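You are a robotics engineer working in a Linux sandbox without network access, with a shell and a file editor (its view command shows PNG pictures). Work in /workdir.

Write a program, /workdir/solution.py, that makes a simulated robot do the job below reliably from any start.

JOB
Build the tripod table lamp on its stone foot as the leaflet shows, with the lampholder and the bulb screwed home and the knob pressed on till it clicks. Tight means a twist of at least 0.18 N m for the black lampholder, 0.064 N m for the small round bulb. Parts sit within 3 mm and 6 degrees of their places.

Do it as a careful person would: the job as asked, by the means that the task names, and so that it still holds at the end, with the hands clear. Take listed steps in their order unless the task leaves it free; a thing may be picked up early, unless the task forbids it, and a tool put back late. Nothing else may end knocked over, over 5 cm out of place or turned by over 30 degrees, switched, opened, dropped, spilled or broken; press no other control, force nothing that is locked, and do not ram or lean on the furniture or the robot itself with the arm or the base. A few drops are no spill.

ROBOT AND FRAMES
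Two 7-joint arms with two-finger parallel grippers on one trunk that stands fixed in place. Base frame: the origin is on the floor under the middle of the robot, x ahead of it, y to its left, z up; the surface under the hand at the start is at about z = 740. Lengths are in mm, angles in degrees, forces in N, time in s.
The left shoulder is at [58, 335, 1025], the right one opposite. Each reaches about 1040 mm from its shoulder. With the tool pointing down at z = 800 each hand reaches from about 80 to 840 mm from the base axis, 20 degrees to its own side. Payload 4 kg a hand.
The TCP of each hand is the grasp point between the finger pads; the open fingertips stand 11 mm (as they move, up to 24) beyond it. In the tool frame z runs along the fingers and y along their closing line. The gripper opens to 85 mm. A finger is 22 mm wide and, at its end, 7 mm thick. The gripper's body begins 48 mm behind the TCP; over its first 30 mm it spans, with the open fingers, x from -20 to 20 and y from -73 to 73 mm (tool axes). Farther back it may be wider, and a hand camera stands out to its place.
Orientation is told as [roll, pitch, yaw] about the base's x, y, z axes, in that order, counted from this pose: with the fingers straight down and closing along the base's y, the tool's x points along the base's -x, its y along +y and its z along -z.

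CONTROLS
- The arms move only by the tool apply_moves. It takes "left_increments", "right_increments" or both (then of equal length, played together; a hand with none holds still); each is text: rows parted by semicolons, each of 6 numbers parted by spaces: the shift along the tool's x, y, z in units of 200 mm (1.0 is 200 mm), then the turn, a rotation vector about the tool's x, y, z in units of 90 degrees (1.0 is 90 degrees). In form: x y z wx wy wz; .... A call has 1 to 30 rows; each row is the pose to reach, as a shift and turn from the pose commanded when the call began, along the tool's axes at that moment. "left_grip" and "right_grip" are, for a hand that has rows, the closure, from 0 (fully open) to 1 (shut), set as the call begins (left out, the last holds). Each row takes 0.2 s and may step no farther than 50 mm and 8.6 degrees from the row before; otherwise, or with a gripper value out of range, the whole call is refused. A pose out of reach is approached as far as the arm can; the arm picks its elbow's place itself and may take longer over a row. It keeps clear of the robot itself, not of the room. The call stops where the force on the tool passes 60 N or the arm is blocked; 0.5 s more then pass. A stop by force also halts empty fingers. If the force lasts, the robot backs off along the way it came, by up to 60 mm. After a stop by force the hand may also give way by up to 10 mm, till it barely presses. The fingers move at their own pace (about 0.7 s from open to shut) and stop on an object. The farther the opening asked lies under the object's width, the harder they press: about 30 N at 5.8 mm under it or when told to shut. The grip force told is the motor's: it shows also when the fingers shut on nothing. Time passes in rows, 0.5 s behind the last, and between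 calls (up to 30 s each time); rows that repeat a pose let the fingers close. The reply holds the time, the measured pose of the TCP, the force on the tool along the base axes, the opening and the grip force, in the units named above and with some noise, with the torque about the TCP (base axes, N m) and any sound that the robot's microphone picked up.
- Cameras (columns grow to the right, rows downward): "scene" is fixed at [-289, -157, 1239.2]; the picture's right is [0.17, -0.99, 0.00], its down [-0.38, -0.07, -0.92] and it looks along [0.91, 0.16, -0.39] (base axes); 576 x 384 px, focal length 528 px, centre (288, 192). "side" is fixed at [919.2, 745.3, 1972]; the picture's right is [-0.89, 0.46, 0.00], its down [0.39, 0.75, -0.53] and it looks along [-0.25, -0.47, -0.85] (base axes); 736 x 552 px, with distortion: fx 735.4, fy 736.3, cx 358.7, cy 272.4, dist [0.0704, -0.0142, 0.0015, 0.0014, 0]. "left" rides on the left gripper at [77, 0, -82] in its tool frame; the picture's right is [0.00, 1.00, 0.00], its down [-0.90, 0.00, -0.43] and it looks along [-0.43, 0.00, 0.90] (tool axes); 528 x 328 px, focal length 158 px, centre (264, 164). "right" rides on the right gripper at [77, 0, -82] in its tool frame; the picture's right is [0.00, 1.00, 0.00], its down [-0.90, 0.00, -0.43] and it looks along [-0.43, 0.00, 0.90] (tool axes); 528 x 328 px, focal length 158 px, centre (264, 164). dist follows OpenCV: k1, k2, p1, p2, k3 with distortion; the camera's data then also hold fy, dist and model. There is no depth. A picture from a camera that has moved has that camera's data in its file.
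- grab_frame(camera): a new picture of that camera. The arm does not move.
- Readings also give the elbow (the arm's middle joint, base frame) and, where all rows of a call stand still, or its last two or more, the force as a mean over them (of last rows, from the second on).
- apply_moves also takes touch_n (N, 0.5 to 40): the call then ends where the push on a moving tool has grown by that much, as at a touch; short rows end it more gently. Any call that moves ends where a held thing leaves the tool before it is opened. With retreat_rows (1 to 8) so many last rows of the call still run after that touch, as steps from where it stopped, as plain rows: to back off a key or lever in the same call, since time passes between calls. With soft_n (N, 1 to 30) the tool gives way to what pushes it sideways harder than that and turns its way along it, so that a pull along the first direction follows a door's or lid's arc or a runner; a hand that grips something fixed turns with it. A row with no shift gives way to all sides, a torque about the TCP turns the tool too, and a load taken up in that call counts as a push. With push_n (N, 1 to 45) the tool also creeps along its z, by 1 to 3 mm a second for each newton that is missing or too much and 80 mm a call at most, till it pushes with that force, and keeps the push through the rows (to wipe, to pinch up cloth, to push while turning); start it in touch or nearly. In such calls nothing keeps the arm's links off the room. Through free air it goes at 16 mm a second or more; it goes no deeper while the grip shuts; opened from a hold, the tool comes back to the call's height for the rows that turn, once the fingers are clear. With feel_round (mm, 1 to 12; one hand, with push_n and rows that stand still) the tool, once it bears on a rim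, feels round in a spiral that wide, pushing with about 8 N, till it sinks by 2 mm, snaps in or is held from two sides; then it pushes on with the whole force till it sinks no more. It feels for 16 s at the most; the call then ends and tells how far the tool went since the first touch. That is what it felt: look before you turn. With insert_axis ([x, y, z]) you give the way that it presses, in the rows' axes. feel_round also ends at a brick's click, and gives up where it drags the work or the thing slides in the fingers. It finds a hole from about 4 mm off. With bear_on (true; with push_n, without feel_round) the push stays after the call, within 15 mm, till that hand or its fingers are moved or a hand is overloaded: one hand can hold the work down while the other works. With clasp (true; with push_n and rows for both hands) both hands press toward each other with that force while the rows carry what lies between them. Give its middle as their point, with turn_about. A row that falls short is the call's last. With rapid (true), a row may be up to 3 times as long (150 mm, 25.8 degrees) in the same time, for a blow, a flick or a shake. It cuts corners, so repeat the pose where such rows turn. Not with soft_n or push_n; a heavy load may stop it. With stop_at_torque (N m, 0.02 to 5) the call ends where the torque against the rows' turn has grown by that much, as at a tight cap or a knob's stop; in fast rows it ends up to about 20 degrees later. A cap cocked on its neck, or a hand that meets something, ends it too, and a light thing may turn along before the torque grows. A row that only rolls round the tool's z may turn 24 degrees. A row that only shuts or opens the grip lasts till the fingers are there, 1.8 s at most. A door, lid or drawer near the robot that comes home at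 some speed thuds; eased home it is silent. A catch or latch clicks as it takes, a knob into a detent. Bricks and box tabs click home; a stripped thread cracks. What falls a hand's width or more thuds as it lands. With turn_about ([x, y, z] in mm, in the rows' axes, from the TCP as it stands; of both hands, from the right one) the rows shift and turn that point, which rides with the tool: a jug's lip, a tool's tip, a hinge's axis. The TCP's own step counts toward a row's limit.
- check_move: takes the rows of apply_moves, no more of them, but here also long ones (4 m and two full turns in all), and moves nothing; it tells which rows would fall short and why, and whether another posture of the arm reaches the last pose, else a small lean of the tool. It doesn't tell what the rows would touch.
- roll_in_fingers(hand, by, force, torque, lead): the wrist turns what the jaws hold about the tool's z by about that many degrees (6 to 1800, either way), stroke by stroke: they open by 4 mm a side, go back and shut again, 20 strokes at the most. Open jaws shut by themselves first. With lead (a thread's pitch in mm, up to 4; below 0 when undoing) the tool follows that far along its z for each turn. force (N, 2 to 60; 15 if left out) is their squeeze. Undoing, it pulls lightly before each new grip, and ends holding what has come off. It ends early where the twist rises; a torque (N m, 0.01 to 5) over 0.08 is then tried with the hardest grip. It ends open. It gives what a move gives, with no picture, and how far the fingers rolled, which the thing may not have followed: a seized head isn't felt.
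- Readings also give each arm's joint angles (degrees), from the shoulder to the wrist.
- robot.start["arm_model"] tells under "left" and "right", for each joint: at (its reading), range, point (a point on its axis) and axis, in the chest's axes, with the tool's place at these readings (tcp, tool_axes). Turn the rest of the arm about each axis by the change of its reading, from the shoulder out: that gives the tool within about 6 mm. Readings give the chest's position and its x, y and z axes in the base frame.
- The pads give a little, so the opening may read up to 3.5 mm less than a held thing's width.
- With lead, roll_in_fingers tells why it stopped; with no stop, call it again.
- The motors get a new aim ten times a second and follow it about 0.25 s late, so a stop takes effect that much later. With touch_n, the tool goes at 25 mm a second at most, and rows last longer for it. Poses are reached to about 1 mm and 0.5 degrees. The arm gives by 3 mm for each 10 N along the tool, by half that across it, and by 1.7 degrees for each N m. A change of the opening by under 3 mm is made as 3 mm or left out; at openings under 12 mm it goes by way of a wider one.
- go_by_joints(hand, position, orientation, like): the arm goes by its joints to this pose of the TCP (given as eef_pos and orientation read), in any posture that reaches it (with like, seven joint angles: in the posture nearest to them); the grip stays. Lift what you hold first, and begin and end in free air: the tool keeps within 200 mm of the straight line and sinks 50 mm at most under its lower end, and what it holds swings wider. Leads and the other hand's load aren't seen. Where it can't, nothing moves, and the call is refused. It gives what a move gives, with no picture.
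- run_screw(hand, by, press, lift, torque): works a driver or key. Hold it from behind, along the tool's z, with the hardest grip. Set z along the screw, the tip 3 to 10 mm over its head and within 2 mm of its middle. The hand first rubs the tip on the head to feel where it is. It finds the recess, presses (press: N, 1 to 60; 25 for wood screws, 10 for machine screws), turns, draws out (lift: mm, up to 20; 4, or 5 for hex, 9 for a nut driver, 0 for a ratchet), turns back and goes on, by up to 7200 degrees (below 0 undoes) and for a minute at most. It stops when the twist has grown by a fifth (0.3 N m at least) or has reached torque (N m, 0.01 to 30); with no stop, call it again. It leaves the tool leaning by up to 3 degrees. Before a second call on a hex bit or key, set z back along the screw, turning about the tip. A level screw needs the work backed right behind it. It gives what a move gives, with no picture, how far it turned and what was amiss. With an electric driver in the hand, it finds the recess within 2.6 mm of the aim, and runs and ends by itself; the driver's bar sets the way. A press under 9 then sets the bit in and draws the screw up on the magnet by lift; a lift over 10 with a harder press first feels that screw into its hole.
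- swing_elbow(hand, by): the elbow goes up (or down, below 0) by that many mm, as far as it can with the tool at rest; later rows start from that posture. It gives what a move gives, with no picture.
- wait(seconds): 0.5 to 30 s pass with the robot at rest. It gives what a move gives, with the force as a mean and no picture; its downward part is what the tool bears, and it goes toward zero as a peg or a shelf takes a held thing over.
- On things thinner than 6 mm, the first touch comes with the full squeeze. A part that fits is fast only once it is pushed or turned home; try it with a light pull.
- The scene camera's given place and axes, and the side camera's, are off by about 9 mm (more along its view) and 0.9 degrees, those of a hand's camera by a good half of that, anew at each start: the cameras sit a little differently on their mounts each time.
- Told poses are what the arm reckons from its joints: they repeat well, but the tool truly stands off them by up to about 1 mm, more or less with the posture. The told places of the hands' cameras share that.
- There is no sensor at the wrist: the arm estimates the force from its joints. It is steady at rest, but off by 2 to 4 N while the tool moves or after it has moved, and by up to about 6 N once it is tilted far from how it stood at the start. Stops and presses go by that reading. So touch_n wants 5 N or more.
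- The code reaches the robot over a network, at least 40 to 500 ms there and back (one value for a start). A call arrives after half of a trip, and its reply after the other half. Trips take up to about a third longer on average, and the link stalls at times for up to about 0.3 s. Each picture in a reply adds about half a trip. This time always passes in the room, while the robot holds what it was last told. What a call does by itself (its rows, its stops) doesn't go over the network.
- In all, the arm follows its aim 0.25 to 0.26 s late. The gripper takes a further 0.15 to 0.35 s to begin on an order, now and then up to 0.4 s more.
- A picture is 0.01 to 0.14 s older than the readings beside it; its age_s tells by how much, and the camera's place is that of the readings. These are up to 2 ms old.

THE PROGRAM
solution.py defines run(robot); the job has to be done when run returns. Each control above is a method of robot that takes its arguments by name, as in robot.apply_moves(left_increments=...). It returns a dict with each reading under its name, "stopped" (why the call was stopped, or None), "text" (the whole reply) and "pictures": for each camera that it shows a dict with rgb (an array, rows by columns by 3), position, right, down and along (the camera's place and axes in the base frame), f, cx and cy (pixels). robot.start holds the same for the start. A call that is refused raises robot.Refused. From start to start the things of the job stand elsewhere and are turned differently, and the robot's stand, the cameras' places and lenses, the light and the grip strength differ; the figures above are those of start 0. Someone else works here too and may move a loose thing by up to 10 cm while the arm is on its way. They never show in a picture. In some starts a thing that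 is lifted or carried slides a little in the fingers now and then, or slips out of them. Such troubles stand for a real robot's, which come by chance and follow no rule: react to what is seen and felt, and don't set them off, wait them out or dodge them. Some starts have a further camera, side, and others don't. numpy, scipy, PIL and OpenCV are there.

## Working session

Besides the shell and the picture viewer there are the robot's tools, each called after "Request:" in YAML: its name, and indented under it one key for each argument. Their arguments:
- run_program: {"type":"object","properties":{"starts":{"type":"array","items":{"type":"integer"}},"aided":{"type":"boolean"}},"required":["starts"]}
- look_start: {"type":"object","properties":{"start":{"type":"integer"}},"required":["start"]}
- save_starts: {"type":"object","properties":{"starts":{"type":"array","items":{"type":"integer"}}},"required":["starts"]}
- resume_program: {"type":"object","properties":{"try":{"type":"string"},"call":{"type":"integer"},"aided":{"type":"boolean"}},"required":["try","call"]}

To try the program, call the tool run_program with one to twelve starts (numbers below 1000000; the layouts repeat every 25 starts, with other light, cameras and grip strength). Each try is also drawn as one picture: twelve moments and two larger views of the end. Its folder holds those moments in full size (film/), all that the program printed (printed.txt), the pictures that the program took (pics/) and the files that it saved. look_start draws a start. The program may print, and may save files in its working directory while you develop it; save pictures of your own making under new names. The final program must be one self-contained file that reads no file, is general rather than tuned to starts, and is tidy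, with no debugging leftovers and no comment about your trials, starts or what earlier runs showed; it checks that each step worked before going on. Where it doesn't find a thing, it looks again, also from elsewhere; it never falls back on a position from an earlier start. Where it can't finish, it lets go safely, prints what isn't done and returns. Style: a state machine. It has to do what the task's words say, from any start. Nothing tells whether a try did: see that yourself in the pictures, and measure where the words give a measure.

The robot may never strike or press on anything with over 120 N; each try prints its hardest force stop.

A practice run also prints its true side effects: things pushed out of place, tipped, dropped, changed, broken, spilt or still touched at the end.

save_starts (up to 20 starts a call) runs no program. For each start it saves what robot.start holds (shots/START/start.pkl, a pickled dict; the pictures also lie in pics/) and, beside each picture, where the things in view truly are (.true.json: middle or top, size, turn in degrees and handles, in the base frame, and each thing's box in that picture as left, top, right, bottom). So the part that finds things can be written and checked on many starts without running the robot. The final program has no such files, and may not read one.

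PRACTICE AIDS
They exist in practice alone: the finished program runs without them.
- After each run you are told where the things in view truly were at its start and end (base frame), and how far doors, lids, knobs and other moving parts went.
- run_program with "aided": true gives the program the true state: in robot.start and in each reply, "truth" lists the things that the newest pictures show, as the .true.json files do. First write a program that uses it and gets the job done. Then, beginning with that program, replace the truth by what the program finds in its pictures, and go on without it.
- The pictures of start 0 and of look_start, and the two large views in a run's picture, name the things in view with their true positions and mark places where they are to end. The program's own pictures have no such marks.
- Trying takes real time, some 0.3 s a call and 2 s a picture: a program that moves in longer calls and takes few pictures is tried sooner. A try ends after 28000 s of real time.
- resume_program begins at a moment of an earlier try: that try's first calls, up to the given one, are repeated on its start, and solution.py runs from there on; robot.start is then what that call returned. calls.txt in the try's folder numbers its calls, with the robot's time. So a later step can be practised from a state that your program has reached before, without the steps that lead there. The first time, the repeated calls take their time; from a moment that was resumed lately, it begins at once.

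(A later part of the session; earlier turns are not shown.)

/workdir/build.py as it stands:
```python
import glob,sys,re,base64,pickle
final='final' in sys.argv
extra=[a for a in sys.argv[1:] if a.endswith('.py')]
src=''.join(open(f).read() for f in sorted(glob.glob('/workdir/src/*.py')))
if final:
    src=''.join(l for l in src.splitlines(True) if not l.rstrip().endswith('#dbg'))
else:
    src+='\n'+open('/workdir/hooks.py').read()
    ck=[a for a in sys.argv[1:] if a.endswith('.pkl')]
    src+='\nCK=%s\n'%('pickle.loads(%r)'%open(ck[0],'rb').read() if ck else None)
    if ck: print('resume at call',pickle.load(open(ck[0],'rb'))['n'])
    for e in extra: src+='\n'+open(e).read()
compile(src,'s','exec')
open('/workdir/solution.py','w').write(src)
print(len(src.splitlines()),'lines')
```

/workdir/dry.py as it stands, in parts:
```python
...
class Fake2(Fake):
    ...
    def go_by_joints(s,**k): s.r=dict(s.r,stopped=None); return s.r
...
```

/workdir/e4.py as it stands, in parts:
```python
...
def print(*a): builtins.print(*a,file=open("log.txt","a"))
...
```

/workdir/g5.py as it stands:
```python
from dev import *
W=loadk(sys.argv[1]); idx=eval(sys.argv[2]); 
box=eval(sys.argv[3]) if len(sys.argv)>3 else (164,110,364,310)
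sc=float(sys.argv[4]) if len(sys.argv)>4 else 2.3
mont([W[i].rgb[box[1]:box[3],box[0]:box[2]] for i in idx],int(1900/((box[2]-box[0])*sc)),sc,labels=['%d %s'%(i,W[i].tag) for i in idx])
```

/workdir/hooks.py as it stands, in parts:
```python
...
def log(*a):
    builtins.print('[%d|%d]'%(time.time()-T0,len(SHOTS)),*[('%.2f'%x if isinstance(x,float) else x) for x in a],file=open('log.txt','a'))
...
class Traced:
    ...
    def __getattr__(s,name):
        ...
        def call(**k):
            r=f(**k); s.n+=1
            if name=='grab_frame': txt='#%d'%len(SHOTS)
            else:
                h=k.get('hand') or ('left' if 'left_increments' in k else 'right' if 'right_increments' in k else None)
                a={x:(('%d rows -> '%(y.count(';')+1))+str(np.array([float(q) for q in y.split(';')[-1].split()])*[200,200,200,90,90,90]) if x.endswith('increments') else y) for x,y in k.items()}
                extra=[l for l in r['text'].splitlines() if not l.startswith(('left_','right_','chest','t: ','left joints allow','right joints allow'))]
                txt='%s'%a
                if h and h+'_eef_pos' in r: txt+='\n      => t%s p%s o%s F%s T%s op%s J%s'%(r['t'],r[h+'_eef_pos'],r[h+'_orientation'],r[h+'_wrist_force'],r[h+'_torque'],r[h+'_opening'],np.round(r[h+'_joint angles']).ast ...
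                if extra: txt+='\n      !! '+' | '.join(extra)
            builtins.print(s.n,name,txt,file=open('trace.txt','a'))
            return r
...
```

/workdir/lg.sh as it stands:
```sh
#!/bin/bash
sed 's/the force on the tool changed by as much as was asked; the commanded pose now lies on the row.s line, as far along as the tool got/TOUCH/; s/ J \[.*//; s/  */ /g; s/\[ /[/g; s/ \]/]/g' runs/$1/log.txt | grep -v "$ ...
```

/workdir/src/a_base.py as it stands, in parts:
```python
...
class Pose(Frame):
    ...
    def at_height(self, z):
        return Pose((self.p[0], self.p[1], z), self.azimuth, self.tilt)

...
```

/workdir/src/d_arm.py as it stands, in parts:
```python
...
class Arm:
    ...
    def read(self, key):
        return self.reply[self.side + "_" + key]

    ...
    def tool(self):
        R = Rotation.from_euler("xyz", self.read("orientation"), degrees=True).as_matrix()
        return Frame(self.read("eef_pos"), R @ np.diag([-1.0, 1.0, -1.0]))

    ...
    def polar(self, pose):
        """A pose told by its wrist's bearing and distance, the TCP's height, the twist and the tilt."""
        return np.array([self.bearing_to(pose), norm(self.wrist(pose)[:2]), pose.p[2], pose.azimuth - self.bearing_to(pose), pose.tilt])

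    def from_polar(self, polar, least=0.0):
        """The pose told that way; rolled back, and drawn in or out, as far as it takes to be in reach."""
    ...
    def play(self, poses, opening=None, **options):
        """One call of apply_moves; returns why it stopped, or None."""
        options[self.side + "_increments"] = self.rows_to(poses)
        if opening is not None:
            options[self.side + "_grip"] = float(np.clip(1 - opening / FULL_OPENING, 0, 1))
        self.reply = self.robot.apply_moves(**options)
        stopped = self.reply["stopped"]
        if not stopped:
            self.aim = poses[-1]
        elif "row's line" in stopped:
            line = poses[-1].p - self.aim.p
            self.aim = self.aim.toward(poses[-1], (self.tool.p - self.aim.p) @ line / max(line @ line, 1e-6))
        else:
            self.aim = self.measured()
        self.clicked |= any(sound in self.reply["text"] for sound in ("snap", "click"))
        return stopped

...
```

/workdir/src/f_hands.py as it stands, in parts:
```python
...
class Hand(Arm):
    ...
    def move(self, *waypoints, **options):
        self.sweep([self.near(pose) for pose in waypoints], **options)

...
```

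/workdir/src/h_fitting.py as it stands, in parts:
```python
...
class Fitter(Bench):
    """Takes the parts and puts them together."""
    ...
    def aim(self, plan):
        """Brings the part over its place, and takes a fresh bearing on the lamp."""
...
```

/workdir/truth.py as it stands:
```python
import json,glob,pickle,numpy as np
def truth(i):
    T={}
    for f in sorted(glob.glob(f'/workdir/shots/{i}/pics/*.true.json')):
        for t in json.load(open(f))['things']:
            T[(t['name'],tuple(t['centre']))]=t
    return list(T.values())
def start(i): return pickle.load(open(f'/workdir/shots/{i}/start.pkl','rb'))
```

```bash
cd /workdir; grep -A1 "left_incr" runs/020_start117/trace.txt | grep -v "^--" | paste - - | sed 's/apply_moves//; s/left_increments//; s/ F\[.*op/ op/; s/  */ /g' | cut -c1-220 | head -16;  ./lg.sh 020_start103 "\] cal\|\] find\|track\|SLID\|confirm foot\|confirm rack" | head -120
```

```text
4 {'': '9 rows -> [ -0. 0. -3.49 -0. 0. -26. ]'}	 => t11.2 p[454.0, 300.3, 1078.9] o[0.1, 0.0, 26.2] op85.0 J[130 -38 85 89 38 94 111]
5 {'': '19 rows -> [ -16.21 -244.06 0. 28.03 13.4 -126.44]'}	 => t15.6 p[576.4, 88.0, 1078.3] o[0.4, 25.2, 155.2] op85.0 J[167 -24 126 85 28 56 -19]
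8 {'': '2 rows -> [ 9.05 0. -19.4 0. 0. 0. ]'}	 => t18.1 p[575.8, 88.5, 1100.4] o[0.3, 24.9, 155.0] op85.0 J[166 -24 125 82 27 60 -18]
9 {'': '17 rows -> [-432. -328.41 -201.44 16.35 -21.3 -73.73]'}	 => t22.3 p[282.3, 586.5, 1099.2] o[0.2, -0.2, -130.2] op85.0 J[ 94 -4 145 94 2 84 1]
45 {'': '1 rows -> [0. 0. 0. 0. 0. 0.]', 'left_grip': 0.0}	 => t136.0 p[282.2, 586.6, 1099.3] o[0.2, -0.2, -130.2] op85.0 J[ 94 -4 145 94 2 84 1]
48 {'': '24 rows -> [-204.84 637.76 0. -33.7 7.38 152.01]'}	 => t150.9 p[684.7, 118.8, 1099.7] o[-0.3, 22.4, 93.1] op85.0 J[175 -59 95 25 51 104 57]
52 {'': '1 rows -> [0. 0. 0. 0. 0. 0.]', 'left_grip': 0.0}	 => t154.5 p[684.8, 119.2, 1099.8] o[-0.3, 22.4, 93.2] op85.0 J[175 -59 95 25 51 104 57]
53 {'': '1 rows -> [ 2.54 0. -5.44 0. 0. 0. ]'}	 => t155.4 p[684.5, 121.0, 1105.2] o[-0.3, 22.5, 93.7] op85.0 J[175 -60 91 24 55 105 56]
57 {'': '1 rows -> [0. 0. 0. 0. 0. 0.]', 'left_grip': 0.0}	 => t159.2 p[684.4, 120.9, 1105.4] o[-0.4, 22.5, 93.7] op85.0 J[175 -60 91 24 55 105 56]
58 {'': '1 rows -> [0. 0. 0. 0. 0. 0.]'}	 => t160.1 p[684.4, 120.9, 1105.4] o[-0.4, 22.5, 93.7] op85.0 J[175 -60 91 24 55 105 56]
62 {'': '1 rows -> [0. 0. 0. 0. 0. 0.]', 'left_grip': 0.0}	 => t163.8 p[684.4, 120.9, 1105.4] o[-0.4, 22.5, 93.7] op85.0 J[175 -60 91 24 55 105 56]
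63 {'': '1 rows -> [0. 0. 0. 0. 0. 0.]'}	 => t164.7 p[684.4, 120.9, 1105.4] o[-0.4, 22.5, 93.7] op85.0 J[175 -60 91 24 55 105 56]
67 {'': '1 rows -> [0. 0. 0. 0. 0. 0.]', 'left_grip': 0.0}	 => t168.5 p[684.4, 120.9, 1105.4] o[-0.4, 22.5, 93.7] op85.0 J[175 -60 91 24 55 105 56]
68 {'': '1 rows -> [0. 0. 0. 0. 0. 0.]'}	 => t169.4 p[684.4, 120.9, 1105.4] o[-0.4, 22.5, 93.7] op85.0 J[175 -60 91 24 55 105 56]
72 {'': '1 rows -> [0. 0. 0. 0. 0. 0.]', 'left_grip': 0.0}	 => t173.1 p[684.4, 120.9, 1105.4] o[-0.4, 22.5, 93.7] op85.0 J[175 -60 91 24 55 105 56]
73 {'': '1 rows -> [0. 0. 0. 0. 0. 0.]'}	 => t174.1 p[684.4, 120.9, 1105.4] o[-0.4, 22.5, 93.7] op85.0 J[175 -60 91 24 55 105 56]
[11|1] overview [475.05 225.75 740.] [0.3]
[14|2] overview [450.91 387.56 740.] [0.83]
[78|9] mount left [-3.4 -0.64 -9.39 -0.03 0.17 0.61 -0.91]
[84|10] shaft [1.47 66.33 1.34]
[87|10] site 0.00 [0. 0. 0.] 0.00 -21.85
[90|10] ===== knob left 15.00 0.00 -20.07
[96|11] confirm board [0.46 -0.22 0.] 0.08 0.88 248
[96|11] confirm knob [-0.19 -0.32 0.] 1.00 17
[102|12] confirm board [-0.07 -0.11 0.] -0.02 0.81 249
[102|12] confirm knob [0.14 0.36 0.] 0.90 25
[108|13] grasp knob op 21.50 y -0.45 seen [-0.49 0.03 1.1] [-0.01 -1.08 0.] 0.85
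[135|15] try knob [0. 0.] level 31.6 off [0.43 0.29] F [0.1 -0.6 -0.5]
[143|16] try knob [0.82 0.47] level 31.4 off [0.82 0.43] F [-1.3 0.6 0.6]
[154|17] try knob [-0.82 -0.48] level 22.4 off [-1.37 0.3] F [-1. -0.2 1.2]
[159|17] pressed left p [443.2 431.8 804.8] d [0.14 0.08 0.] F [-1. 1.4 4.9] op 0.00 g 24.90 stop stopped in row 15 (left hand): TOUCH ['heard: snap']
[163|18] check knob [-0.63 0.52 -0.37] [-0.33 0.89 0.] 1.00 17
[163|18] ===== leg 1 left -25.00 0.00 -6.77
[167|19] confirm leg 1 [-0. 0.02 0.] 0.74 42
[171|20] confirm leg 1 [0. 0.2 0.] 0.87 42
[175|21] grasp leg 1 op 9.90 y 0.24 seen [3.39 0.34 -1.97] [-0.07 2.87 0.] 0.80
[199|23] try leg 1 [0. 0.] level 19.8 off [0.27 0.03] F [-0.1 0.7 -1.5]
[206|24] try leg 1 [0.82 0.47] level 18.5 off [0.46 -0.43] F [0. 1.4 -0.6]
[215|25] try leg 1 [-0.82 -0.48] level 20.8 off [-2.35 0.31] F [2.7 3.4 -1.]
[222|26] try leg 1 [0. 0.95] level 20.5 off [0. 0.71] F [-0.4 1.5 0.]
[229|27] try leg 1 [-0. -0.95] level 20.6 off [-1.25 -0.44] F [-0.5 2. -2.1]
[236|28] try leg 1 [-0.82 0.47] level 20.3 off [-0.38 1.18] F [-1.5 0.7 1.2]
[244|29] try leg 1 [0.82 -0.48] level 20.3 off [0.83 -1.22] F [-0.3 0.9 1.]
[251|30] try leg 1 [1.65 0.95] level 20.6 off [2.17 -1.07] F [0.6 1. -0.8]
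[259|31] try leg 1 [-1.65 -0.95] level 20.3 off [-1.75 0.39] F [0.3 1. -0.4]
[267|32] try leg 1 [0. 1.9] level 20.4 off [1.11 1.2] F [0.1 1.4 1.]
[274|33] try leg 1 [-0. -1.9] level 20.4 off [-1.53 -1.52] F [-0.1 0.8 -0.8]
[281|34] try leg 1 [-1.65 0.95] level 20.6 off [-0.63 1.8] F [0.1 1.3 -1.]
[289|35] try leg 1 [1.65 -0.95] level 20.7 off [0.77 -2.09] F [-0.2 1. 0.3]
[297|36] try leg 1 [0.95 1.65] level 20.5 off [2.11 0.33] F [-0.3 1.9 1.3]
[306|37] try leg 1 [-0.95 -1.65] level 20.3 off [-1.75 -0.67] F [-1.5 0.3 -0.7]
[313|38] try leg 1 [-0.95 1.65] level 20.5 off [0.33 1.64] F [-1.3 -0.3 0.2]
[321|39] try leg 1 [0.95 -1.65] level 20.5 off [-0.63 -1.67] F [-2. 1.8 -0.1]
[328|40] try leg 1 [-1.9 0.] level 20.3 off [-1.85 1.06] F [-0.7 1.2 -1.6]
[335|41] try leg 1 [1.9 -0.] level 20.4 off [0.77 -1.11] F [-1.4 2.3 0.2]
[338|42] TROUBLE the leg 1 does not go in
[362|45] try leg 1 [0. 0.] level 21.0 off [0.22 0.16] F [-1.7 1.4 2.5]
[369|46] try leg 1 [0.82 0.47] level 21.2 off [1.33 -0.56] F [0. 1.8 1.3]
[375|47] try leg 1 [-0.82 -0.48] level 20.8 off [-1.62 0.04] F [-0.4 1.6 0.9]
[382|48] try leg 1 [0. 0.95] level 20.8 off [0.83 0.51] F [-0.7 1.1 0.6]
[389|49] try leg 1 [-0. -0.95] level 21.0 off [-0.18 -0.33] F [-1.7 1.1 -0.2]
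[396|50] try leg 1 [-0.82 0.47] level 21.0 off [-0.27 1.22] F [-1.2 0. -0.5]
[402|51] try leg 1 [0.82 -0.48] level 20.9 off [-0. -0.89] F [-0.9 1.9 -0.7]
[409|52] try leg 1 [1.65 0.95] level 20.8 off [1.75 -0.57] F [-0.7 1.1 0.1]
[416|53] try leg 1 [-1.65 -0.95] level 20.9 off [-2.11 -0.09] F [-0.4 0.4 1.3]
[423|54] try leg 1 [0. 1.9] level 18.5 off [1.47 1.13] F [-0.2 0. 1.4]
[430|55] try leg 1 [-0. -1.9] level 20.5 off [-0.88 -1.04] F [-1.2 -0.3 -0.4]
[438|56] try leg 1 [-1.65 0.95] level 19.9 off [-0.94 1.31] F [0.3 3.2 0.4]
[447|57] try leg 1 [1.65 -0.95] level 21.4 off [0.46 -2.32] F [-1. 0.4 0.8]
[454|58] try leg 1 [0.95 1.65] level 21.5 off [2.45 -0.03] F [0.2 0.8 0.]
[461|59] try leg 1 [-0.95 -1.65] level 21.1 off [-1.77 -0.61] F [-0.4 1.1 0.3]
[469|60] try leg 1 [-0.95 1.65] level 21.5 off [0.94 1.39] F [-0.7 1.1 -0.1]
[476|61] try leg 1 [0.95 -1.65] level 21.8 off [-0.02 -1.44] F [-1.3 0.9 0.]
[484|62] try leg 1 [-1.9 0.] level 21.8 off [-1.51 0.94] F [-0.8 0.7 0.1]
[491|63] try leg 1 [1.9 -0.] level 22.1 off [1.11 -1.23] F [-0.4 2. -0.2]
[498|64] try leg 1 [2.47 1.42] level 22.0 off [2.21 -0.75] F [0.8 0.9 2.4]
[510|65] try leg 1 [-2.47 -1.43] level 8.4 off [-2.46 0.72] F [3.1 3.7 0.3]
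[513|66] check leg 1 [-0.03 -0.68 -0.72] [-0.47 -0.49 -0.9] 0.99 42
[514|66] ===== leg 2 left -25.00 0.00 -7.30
[517|67] confirm leg 2 [0.03 0.02 0.] 0.91 42
[520|68] confirm leg 2 [0.02 0.1 0.] 0.92 42
[525|69] grasp leg 2 op 9.90 y -0.54 seen [-1.49 -0.14 0.56] [0.07 -0.22 0.] 0.92
[549|71] try leg 2 [0. 0.] level 7.6 off [-0.25 -0.05] F [-1.3 2.5 3.4]
[554|72] check leg 2 [-0.02 0.06 0.03] [0.04 0.7 -0.] 0.95 42
[554|72] ===== leg 3 left 7.00 180.00 -7.67
[560|73] confirm leg 3 [-0.05 0.11 0.] 0.93 15
[564|74] confirm leg 3 [-0.03 0.05 0.] 0.68 18
[569|75] grasp leg 3 op 9.90 y 0.75 seen [1.18 0.13 0.51] [0.01 0.7 0.] 1.00
[597|77] try leg 3 [0. 0.] level 20.2 off [0.39 0.57] F [-0.1 0.5 1.2]
[605|78] try leg 3 [0.82 0.47] level 20.1 off [-1.16 -1.15] F [-0.6 0.7 3.4]
[614|79] try leg 3 [-0.82 -0.48] level 20.1 off [0.21 0.34] F [0. 2.9 -0.2]
[622|80] try leg 3 [0. 0.95] level 19.2 off [0.04 -0.6] F [1. 0.3 -0.3]
[630|81] try leg 3 [-0. -0.95] level 19.1 off [-0.36 0.44] F [-0.2 1.9 1.]
[639|82] try leg 3 [-0.82 0.47] level 18.0 off [0.24 -0.6] F [-1.3 1.5 0.8]
[648|83] try leg 3 [0.82 -0.48] level 18.7 off [-1.07 -0.03] F [-2.2 2.4 1.2]
[655|84] try leg 3 [1.65 0.95] level 20.5 off [-2.15 -1.02] F [-3.4 2.4 2.6]
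[661|85] try leg 3 [-1.65 -0.95] level 21.4 off [1.27 1.21] F [0. 2.5 1.2]
[666|86] try leg 3 [0. 1.9] level 22.8 off [0.1 -2.07] F [-0.7 1.5 -0.1]
[671|87] try leg 3 [-0. -1.9] level 22.3 off [-0.64 2.11] F [-1.3 2.3 0.6]
[675|88] try leg 3 [-1.65 0.95] level 22.5 off [1.2 -0.48] F [-0.5 2.8 0.5]
[680|89] try leg 3 [1.65 -0.95] level 22.3 off [-2.82 0.66] F [-1. 1.6 0.4]
[686|90] try leg 3 [0.95 1.65] level 21.9 off [-0.63 -1.99] F [0.3 2.4 0.4]
[691|91] try leg 3 [-0.95 -1.65] level 21.9 off [0.38 2.18] F [0.1 1.3 0.9]
[695|92] try leg 3 [-0.95 1.65] level 21.8 off [1.83 -0.92] F [-0.6 2.3 1.9]
[701|93] try leg 3 [0.95 -1.65] level 21.5 off [-1.17 1.65] F [-2.1 2.5 1.8]
[707|94] try leg 3 [-1.9 0.] level 24.1 off [1.47 0.71] F [-0.6 2.6 -0.1]
[713|95] try leg 3 [1.9 -0.] level 24.2 off [-0.67 -1.66] F [-1.8 2.8 1.2]
[715|96] TROUBLE the leg 3 does not go in
[731|99] try leg 3 [0. 0.] level 20.1 off [-0.38 0.02] F [-1.3 1.1 2.3]
[737|100] try leg 3 [0.82 0.47] level 21.7 off [-0.04 0.11] F [-1. 0.9 2.5]
[743|101] try leg 3 [-0.82 -0.48] level 23.1 off [0.57 0.93] F [-0.3 0. -0.6]
[748|102] try leg 3 [0. 0.95] level 24.7 off [0.21 -1.18] F [-1.6 2.6 -0.9]
[753|103] try leg 3 [-0. -0.95] level 25.0 off [-1.25 1.65] F [0.5 0.6 -0.7]
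[761|104] try leg 3 [-0.82 0.47] level 11.2 off [0.83 0.33] F [0.1 0.9 1.2]
[766|105] try leg 3 [0.82 -0.48] level 24.3 off [-0.54 0.03] F [-0.7 2.3 1.8]
[772|106] try leg 3 [1.65 0.95] level 22.9 off [-1.13 -1.01] F [-2.1 1.9 1.7]
[779|107] try leg 3 [-1.65 -0.95] level 9.3 off [0.84 1.16] F [-0.3 1.2 1.1]
[782|108] check leg 3 [0. 0. 0.] [-0. -0. 0.] 0.57 7
[782|108] ===== collar right 35.00 0.00 -8.40
[809|115] mount right [4.56 -1.08 0.11 0.28 -0.04 -0.09 -0.35]
[809|115] ===== collar right 35.00 0.00 -5.39
[812|116] confirm collar [-0.02 -0.78 0.] 0.00 1.00 44
[815|117] confirm collar [0.35 0.02 0.] 0.00 1.00 44
[819|118] grasp collar op 40.30 y -0.00 seen [0.34 -0.05 -0.34] [0. -0.11 0.] 1.00
[836|120] try collar [0. 0.] level 109.5 off [0.67 -0.77] F [1.1 1.5 2.7]
[839|121] check collar [0.17 -0.08 1.49] [0.23 -0.11 -0.] 0.89 44
[840|121] ===== bead right 25.00 0.00 -19.00
[843|122] confirm board [0.61 -0.15 0.] 0.18 0.67 179
[843|122] confirm bead [-0.07 0.33 0.] 0.80 44
[846|123] confirm board [0.11 -0.05 0.] -0.08 0.68 88
[846|123] confirm bead [0.05 -0.05 0.] 0.74 44
[847|123] TROUBLE the right hand was stopped: stopped in row 5 (right hand): TOUCH
[850|124] ===== bead right 25.00 0.00 -19.02
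[854|125] confirm board [-0.34 0.34 0.] -0.13 0.77 193
[854|125] confirm bead [-0.25 -0.05 0.] 0.91 44
[857|126] confirm board [-0.29 -0.12 0.] -0.00 0.78 204
```

```bash
cd /workdir; ./lg.sh 020_start103 "\] cal\|confirm foot\|confirm rack" | sed -n '/===== bead/,$p' | head -80; python3 - <<'E'
from truth import *
for i in range(25):
    s=start(i); print(i,np.round(s['left_joint angles']).astype(int),np.round(s['right_joint angles']).astype(int))
m=s['arm_model']; print({k:(np.round(v,2).tolist()) for k,v in m['left'].items()})
print(np.round(m['right']['range']).tolist())
E
```

```text
[840|121] ===== bead right 25.00 0.00 -19.00
[843|122] confirm board [0.61 -0.15 0.] 0.18 0.67 179
[843|122] confirm bead [-0.07 0.33 0.] 0.80 44
[846|123] confirm board [0.11 -0.05 0.] -0.08 0.68 88
[846|123] confirm bead [0.05 -0.05 0.] 0.74 44
[847|123] TROUBLE the right hand was stopped: stopped in row 5 (right hand): TOUCH
[850|124] ===== bead right 25.00 0.00 -19.02
[854|125] confirm board [-0.34 0.34 0.] -0.13 0.77 193
[854|125] confirm bead [-0.25 -0.05 0.] 0.91 44
[857|126] confirm board [-0.29 -0.12 0.] -0.00 0.78 204
[857|126] confirm bead [0.13 -0.18 0.] 1.00 44
[858|126] TROUBLE the right hand was stopped: stopped in row 4 (right hand): the arm was blocked (hand on something outside); the commanded pose is now the measured one
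[861|127] ===== bead right 25.00 0.00 -19.10
[864|128] confirm board [0.7 -0.23 0.] 0.06 0.69 177
[864|128] confirm bead [-0.16 0.17 0.] 0.81 44
[868|129] confirm board [-0.02 -0.05 0.] -0.10 0.74 88
[868|129] confirm bead [0.12 -0.03 0.] 0.79 44
[872|130] grasp bead op 24.10 y -0.02 seen [-0.11 -0.01 1.69] [-0. -1.16 -0.] 0.86
[877|131] track bead [-0.85 -0.24 -2.76] [0.03 1.61 -0.] share 0.78/0.86 op 0.0
[877|131] SLID
[881|132] track bead [-0.65 -0.17 -3.09] [0. 0.95 -0.] share 0.88/0.86 op 0.0
[886|132] try bead [0. 0.] level 169.8 off [-0.03 0.3] F [0.9 2.7 1.]
[888|133] track bead [-0.46 -0.19 -3.12] [0. 1.99 -0.] share 0.92/0.86 op 0.0
[892|133] try bead [0.82 0.47] level 169.7 off [0.92 -0.98] F [0.6 0.5 -0.3]
[894|134] track bead [-0.4 -0.19 -3.13] [0. 2.57 -0.] share 0.92/0.86 op 0.0
[903|134] try bead [-0.82 -0.48] level 126.5 off [-1.1 0.67] F [-0.4 1.4 0.7]
[906|135] check bead [-0.28 -0.29 -1.74] [-0.34 1.15 -0.] 0.74 40
[906|135] ===== sleeve right 35.00 0.00 -15.62
[909|136] confirm board [-0.34 0.68 0.] -0.00 0.85 177
[909|136] confirm sleeve [0.54 0.23 0.] 0.83 24
[911|136] TROUBLE the right hand was stopped: stopped in row 7 (right hand): the arm was blocked (arm near the robot's body); the commanded pose is now the measured one
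[913|137] ===== sleeve right 35.00 0.00 -15.65
[915|138] confirm board [-0.04 0.03 0.] 0.02 0.81 177
[915|138] confirm sleeve [-0.01 0.23 0.] 0.83 24
[918|139] confirm board [-0.41 -0.18 0.] 0.11 0.75 194
[918|139] confirm sleeve [-0.45 -0.33 0.] 1.00 24
[919|139] TROUBLE the right hand was stopped: fell short
[923|140] TROUBLE the right hand was stopped: fell short
[925|141] TROUBLE the right hand was stopped: fell short
[928|142] TROUBLE the right hand was stopped: fell short
[930|143] TROUBLE the right hand was stopped: fell short
[931|143] TROUBLE the right hand was stopped: fell short
[931|143] END ['sleeve', 'cup', 'holder', 'cover', 'bulb', 'tube', 'shade']
0 [-27  26 -57  85  22  80 149] [ -6  31 -43  76  21  81 144]
1 [  4  33 -35  71  18  81 142] [115 -32  81  92  32  93 146]
2 [ -5  32 -42  77  21  79 143] [-33  35 -77  83  34  88 138]
3 [ -12   27   32   79  -14   78 -136] [ 53  24   6  71  -2  85 132]
4 [ 16  20 -21  77   7  84 144] [  33   35   66   85  -32   81 -146]
5 [ 14  22 -25  76   9  84 141] [-39  27 -73  82  26  90 148]
6 [   9    8   41   90   -6   84 -148] [ 52  27   2  77  -1  75 130]
7 [ -35   24    9   84   -4   72 -136] [ 51  23   4  78  -2  79 134]
8 [ -7  28 -40  78  18  80 147] [-22  32 -61  80  27  84 141]
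9 [  0  20 -37  85  12  80 142] [-47  34 -75  93  34  79 148]
10 [   0   26   45   76  -18   85 -136] [ 46  22  -1  81   0  78 133]
11 [ -12   10   28  100   -5   71 -140] [ 49  23   1  73   0  84 132]
12 [-24  24 -54  80  20  85 151] [-32  40 -72  83  38  84 140]
13 [ -8  34 -48  79  25  78 139] [-17  30 -52  84  23  78 144]
14 [  15   11   46   88   -8   84 -149] [ 50  25   0  70   0  84 130]
15 [ -2  30 -35  80  17  75 146] [-15  19 -52  86  14  83 142]
16 [  34   24   61   80  -21   88 -154] [ 17  26 -25  84  11  72 137]
17 [  27   26   46   84  -19   77 -161] [-10  19 -47  86  14  81 142]
18 [-27  31 -59  92  28  73 143] [-12  30 -50  76  23  84 143]
19 [ -23   21   20   89   -8   72 -136] [ 45  36   0  54   0  90 135]
20 [-14  19 -32  86  10  77 161] [-17  31 -53  82  25  79 142]
21 [   0    8   29  109   -5   63 -149] [ 52  27  -1  66   0  87 128]
22 [  6  16 -26  81   7  85 148] [ -2  19 -39  83  12  82 142]
23 [ 27  27 -12  80   6  73 140] [124 -34  85  89  34  94 142]
24 [ 10  35 -30  68  17  82 141] [-42  29 -77  84  28  89 146]Traceback (most recent call last):
  File "<stdin>", line 4, in <module>
    return _wrapfunc(a, 'round', decimals=decimals, out=out)
    return _wrapit(obj, method, *args, **kwds)
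    result = getattr(arr, method)(*args, **kwds)
numpy._core._exceptions._UFuncOutputCastingError: Cannot cast ufunc 'multiply' output from dtype('float64') to dtype('bool') with casting rule 'same_kind'
```

```bash
cd /workdir; python3 g5.py runs/020_start109 "[17,18,19,20,21,25,26,27,35,36,37,38]" "(164,90,364,290)" 2.3; cp tmp/m.png tmp/m1.png
```

```text
(no output)
```

View /workdir/tmp/m1.png

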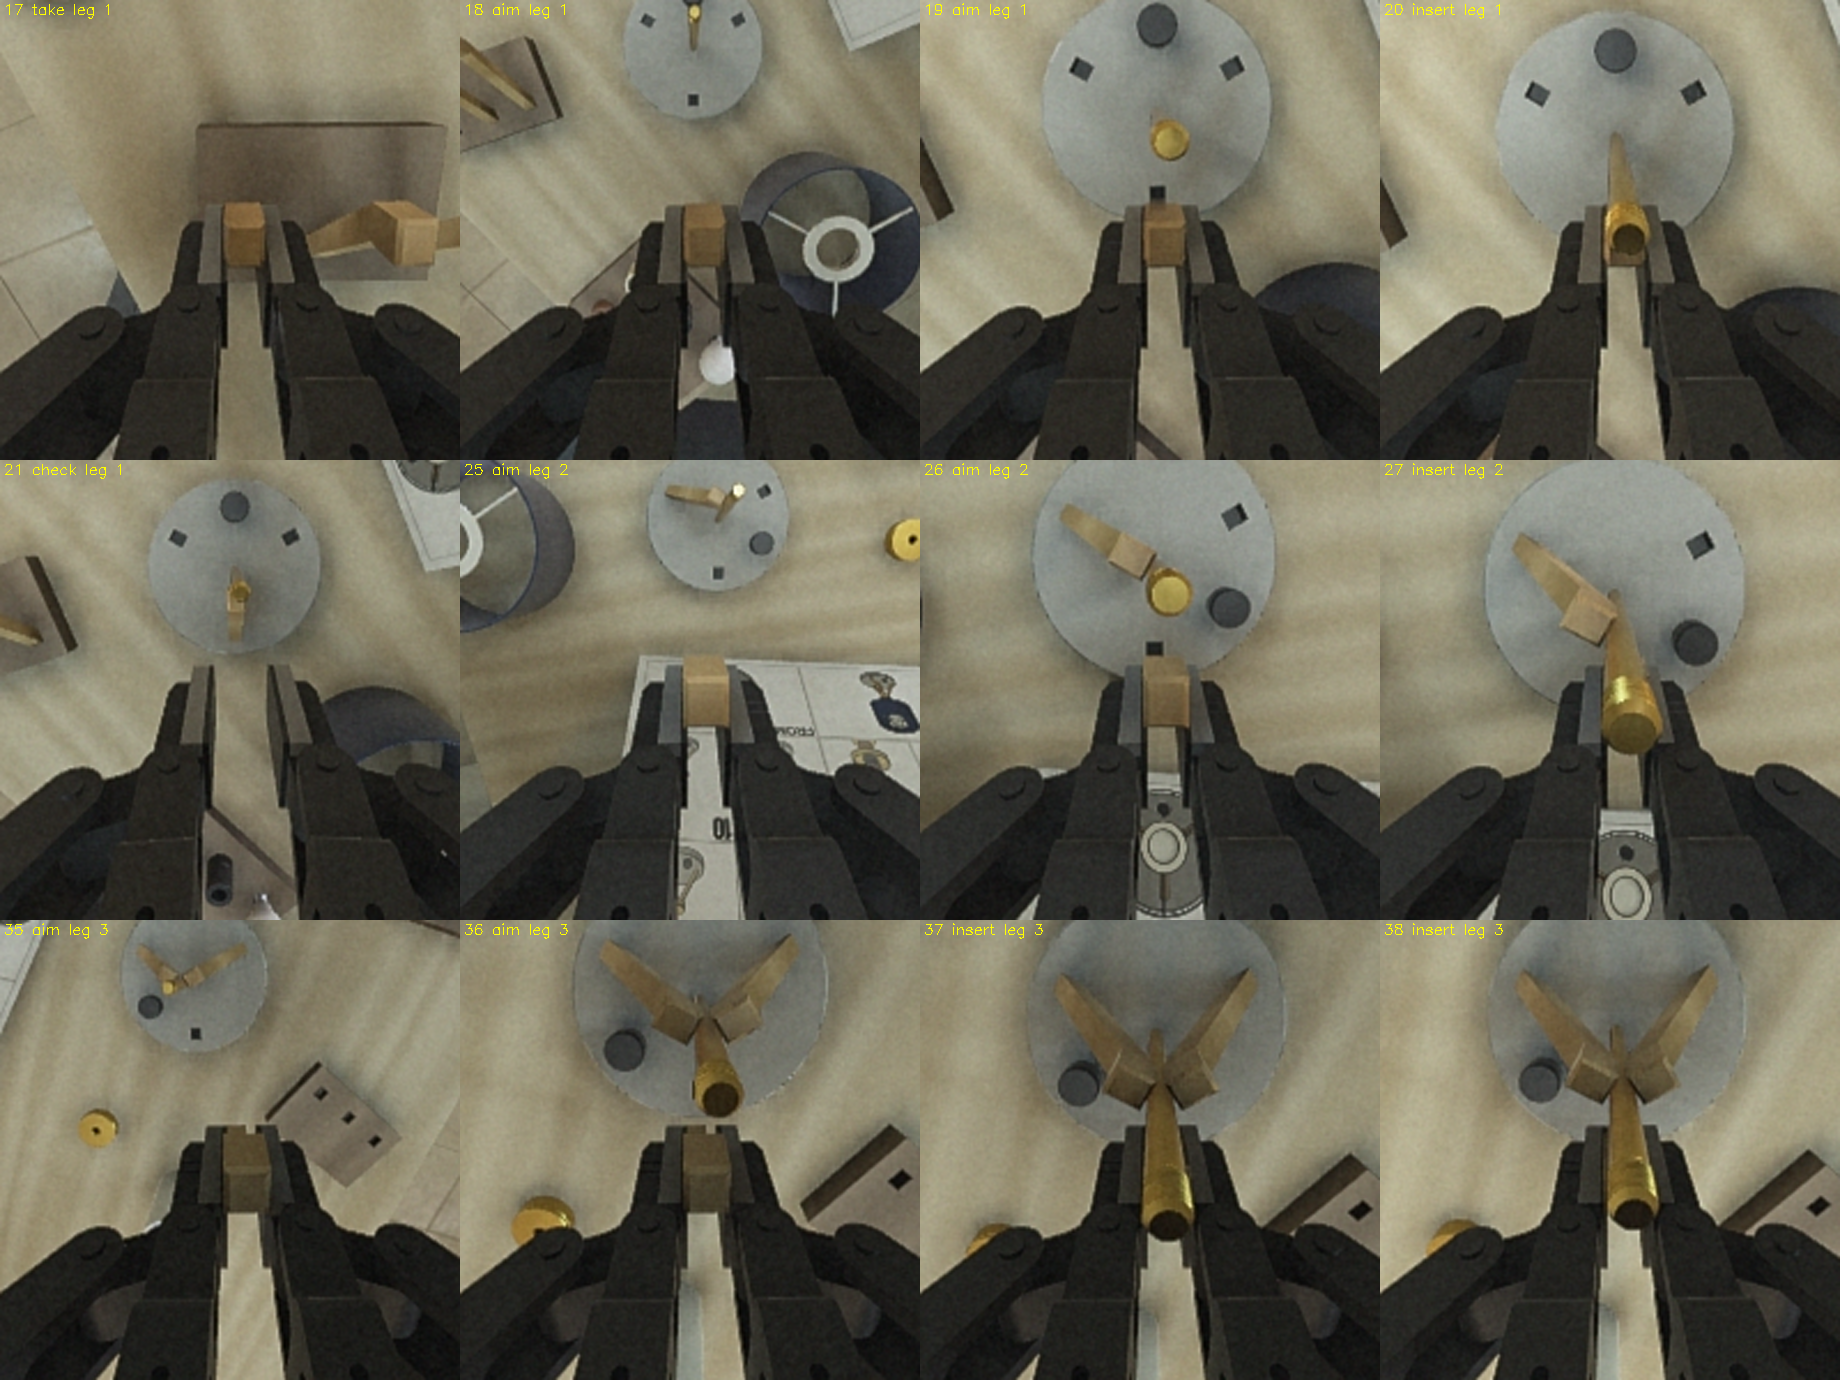

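```bash
cd /workdir; cat > tr.sh <<'E'
#!/bin/bash
# tr.sh RUN from to
awk -v a=$2 -v b=$3 '/^[0-9]+ /{n=$1} n>=a && n<=b' runs/$1/trace.txt | grep -v " wait \|grab_frame" | tr '\n' '~' | sed 's/~ *=>/ =>/g; s/~ *!!/ !!/g' | tr '~' '\n' | sed 's/apply_moves//; s/_increments//; s/ T\[[^]]*\]//; s/  */ /g; s/\[ /[/g; s/ \]/]/g; s/the force on the tool changed by as much as was asked; the commanded pose now lies on the row.s line, as far along as the tool got/TOUCH/' | cut -c1-${4:-280}
E
chmod +x tr.sh; ./tr.sh 020_start103 848 880; python3 g5.py runs/020_start103 "[4,10,15,108,110,111,121,122]" "(64,20,464,280)" 1.18
```

```text
 !! stops so far: 1
850 {'right': '1 rows -> [-1.85 -0.29 1.45 0. 0. 0.]'} => t1217.1 p[449.5, 383.0, 947.2] o[-0.4, 23.8, -108.6] F[-0.2, 1.8, -0.8] op24.1 J[57 64 -14 23 8 70 10] !! stops so far: 1
851 {'right': '2 rows -> [-2.14 -1.01 4.2 0. 0. 0.]'} => t1218.1 p[448.3, 383.6, 941.3] o[-0.4, 23.8, -108.6] F[0.9, 2.2, -0.8] op24.1 J[57 64 -14 24 8 69 10] !! stops so far: 1
852 {'right': '1 rows -> [-1.15 0.32 1.47 0. 0. 0.]'} => t1219.0 p[448.3, 383.0, 939.9] o[-0.4, 23.8, -108.6] F[0.3, 1.3, 0.1] op24.1 J[57 64 -14 25 8 68 10] !! stops so far: 1
853 {'touch_n': 7.0, 'right': '11 rows -> [-4.09 0.13 9.57 0. 0. 0.]'} => t1221.9 p[448.4, 382.3, 929.0] o[-0.4, 23.6, -108.6] F[-1.2, -1.0, -1.1] op24.1 J[57 64 -14 26 8 67 10] !! stops so far: 1
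854 {'touch_n': 7.0, 'right': '12 rows -> [-13.42 0. 30.59 0. 0. 0.]'} => t1225.0 p[448.2, 382.5, 896.2] o[-0.4, 23.6, -108.6] F[-1.8, -0.9, 0.7] op24.1 J[56 64 -14 32 8 62 10] !! stops so far: 1
855 {'touch_n': 7.0, 'right': '6 rows -> [-3.62 0. 8.24 0. 0. 0.]'} => t1227.1 p[448.3, 382.7, 893.0] o[-0.4, 23.8, -108.6] F[-0.4, 1.4, 0.7] op24.1 J[56 64 -14 32 8 60 9] !! stops so far: 1 | stopped in row 6 (right hand): TOUCH
856 {'right': '1 rows -> [0. 0. 0. 0. 0. 0.]', 'right_grip': 0.5058823529411764} => t1228.4 p[448.7, 383.5, 892.8] o[-0.4, 23.8, -108.6] F[-0.7, 1.4, 0.0] op42.0 J[56 65 -14 32 8 61 10] !! stops so far: 1
857 {'right': '3 rows -> [12.05 0. -27.47 0. 0. 0.]'} => t1229.7 p[448.4, 382.8, 922.3] o[-0.4, 23.7, -108.6] F[-0.4, 2.1, -1.1] op42.0 J[56 64 -14 28 8 65 10] !! stops so far: 1
858 {'right': '1 rows -> [16.75 0. -38.18 0. 0. 0.]'} => t1230.5 p[448.7, 382.3, 963.0] o[-0.5, 23.6, -108.7] F[0.6, 1.4, -2.3] op42.0 J[57 64 -13 19 8 74 10] !! stops so far: 1 !! stops so far: 1
861 {'right': '1 rows -> [0. 0. 0. 0. 0. 0.]', 'right_grip': 0.6352941176470588} => t1233.7 p[448.7, 382.5, 964.5] o[-0.4, 23.8, -108.6] F[0.3, 1.7, 0.6] op31.3 J[57 64 -13 19 8 74 10] !! stops so far: 1
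862 {'right': '14 rows -> [-215.47 -142.55 -95.61 -39.29 9.4 69.88]'} => t1238.0 p[238.7, 204.3, 965.9] o[-0.5, 34.8, 171.3] F[1.3, 1.2, -1.2] op31.3 J[94 40 8 74 31 72 -107] !! stops so far: 1 !! stops so far: 1
865 {'right': '1 rows -> [0.05 -0.93 0.04 -0. 0. 0.]'} => t1240.4 p[239.3, 204.6, 965.5] o[-0.4, 34.7, 171.4] F[1.1, 1.1, -1.2] op31.3 J[94 40 8 74 31 73 -107] !! stops so far: 1
866 {'touch_n': 15, 'right': '11 rows -> [-88.16 -0. 125.91 0. 0. 0.]'} => t1244.5 p[238.8, 205.4, 885.3] o[-0.4, 34.7, 171.4] F[0.9, 0.9, -1.2] op31.3 J[94 46 9 79 32 63 -113] !! stops so far: 2 | stopped in row 7 (right hand): the arm was blocked (arm near the robot's body); th
870 {'right': '1 rows -> [0. 0. 0. 0. 0. 0.]', 'right_grip': 0.631764705882353} => t1248.5 p[238.8, 205.4, 885.1] o[-0.4, 34.7, 171.4] F[0.8, 0.9, -1.2] op31.3 J[94 46 9 79 32 63 -113] !! stops so far: 2
871 {'right': '3 rows -> [17.08 -0. -24.66 0. 0. 0.]'} => t1249.7 p[238.7, 205.0, 915.6] o[-0.5, 34.7, 171.4] F[1.1, 0.4, -0.2] op31.3 J[94 43 9 78 32 67 -111] !! stops so far: 2
872 {'right': '1 rows -> [0. 0. 0. 0. 0. 0.]', 'right_grip': 0.6352941176470588} => t1251.0 p[238.8, 204.9, 915.3] o[-0.4, 34.7, 171.4] F[1.2, 0.3, -0.1] op31.3 J[94 43 9 78 32 67 -111] !! stops so far: 2
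873 {'right': '2 rows -> [28.03 0.6 -41.43 -0.04 0.3 0.05]'} => t1252.1 p[238.5, 203.8, 966.4] o[-0.4, 35.0, 171.4] F[1.0, -0.3, 0.4] op31.3 J[94 40 8 74 31 73 -107] !! stops so far: 2 !! stops so far: 2
876 {'right': '1 rows -> [-0.07 -0.24 -0.05 0.01 -0. -0.02]'} => t1254.5 p[237.9, 204.1, 965.8] o[-0.4, 35.1, 171.5] F[0.6, -0.1, 0.3] op31.3 J[94 40 8 74 31 73 -107] !! stops so far: 2
877 {'touch_n': 15, 'right': '11 rows -> [-87.96 -0. 125.62 0. 0. 0.]'} => t1261.3 p[238.2, 205.4, 811.4] o[-0.3, 35.1, 171.5] F[1.1, 2.6, -1.2] op31.3 J[93 52 6 82 36 57 -121] !! stops so far: 2 !! stops so far: 2
880 {'right': '1 rows -> [-3.5 0.71 3.65 0.06 0. -0.09]'} => t1263.6 p[237.1, 205.9, 810.7] o[-0.8, 35.3, 171.2] F[1.1, 1.7, 4.7] op31.3 J[93 52 6 82 37 57 -121] !! stops so far: 2
```

View /workdir/tmp/m.png

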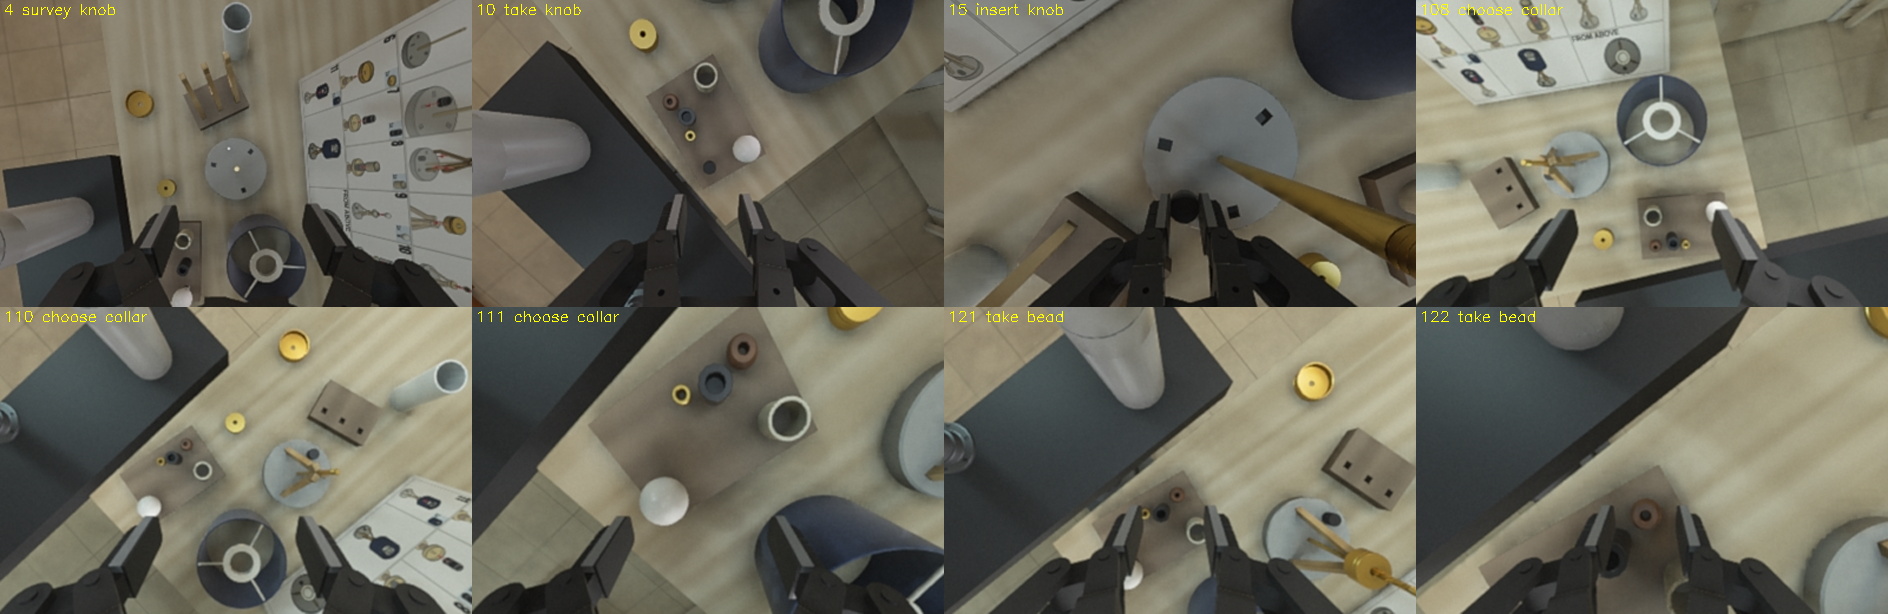

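```bash
cd /workdir; cat > x6.py <<'E'
def run(robot):
    robot=Traced(robot); B=Fitter(robot); log(robot.start['arm_model']['left']['range'])
    try:
        for h in B.hands:
            log(h.side,'start',h.read('joint angles'),h.polar(h.aim))
            h.move(h.aim.at_height(max(h.aim.p[2],1100)),step=20)
        for h in B.hands:
            pose=h.from_polar((50*h.outward,430,1100,0,0))
            angles = Rotation.from_matrix(pose.R @ np.diag([-1.0, 1.0, -1.0])).as_euler("xyz", degrees=True)
            try:
                h.reply=robot.go_by_joints(hand=h.side,position=pose.p.tolist(),orientation=angles.tolist(),like=[50*h.outward,20,0,80,0,80,0]); h.aim=pose
                log(h.side,h.read('joint angles'),h.reply['t'],h.tool.p-pose.p,h.reply['stopped'])
            except robot.Refused as e: log('refused',e)
    except Exception: log(traceback.format_exc())
E
python3 build.py x6.py
```

```text
1947 lines
```

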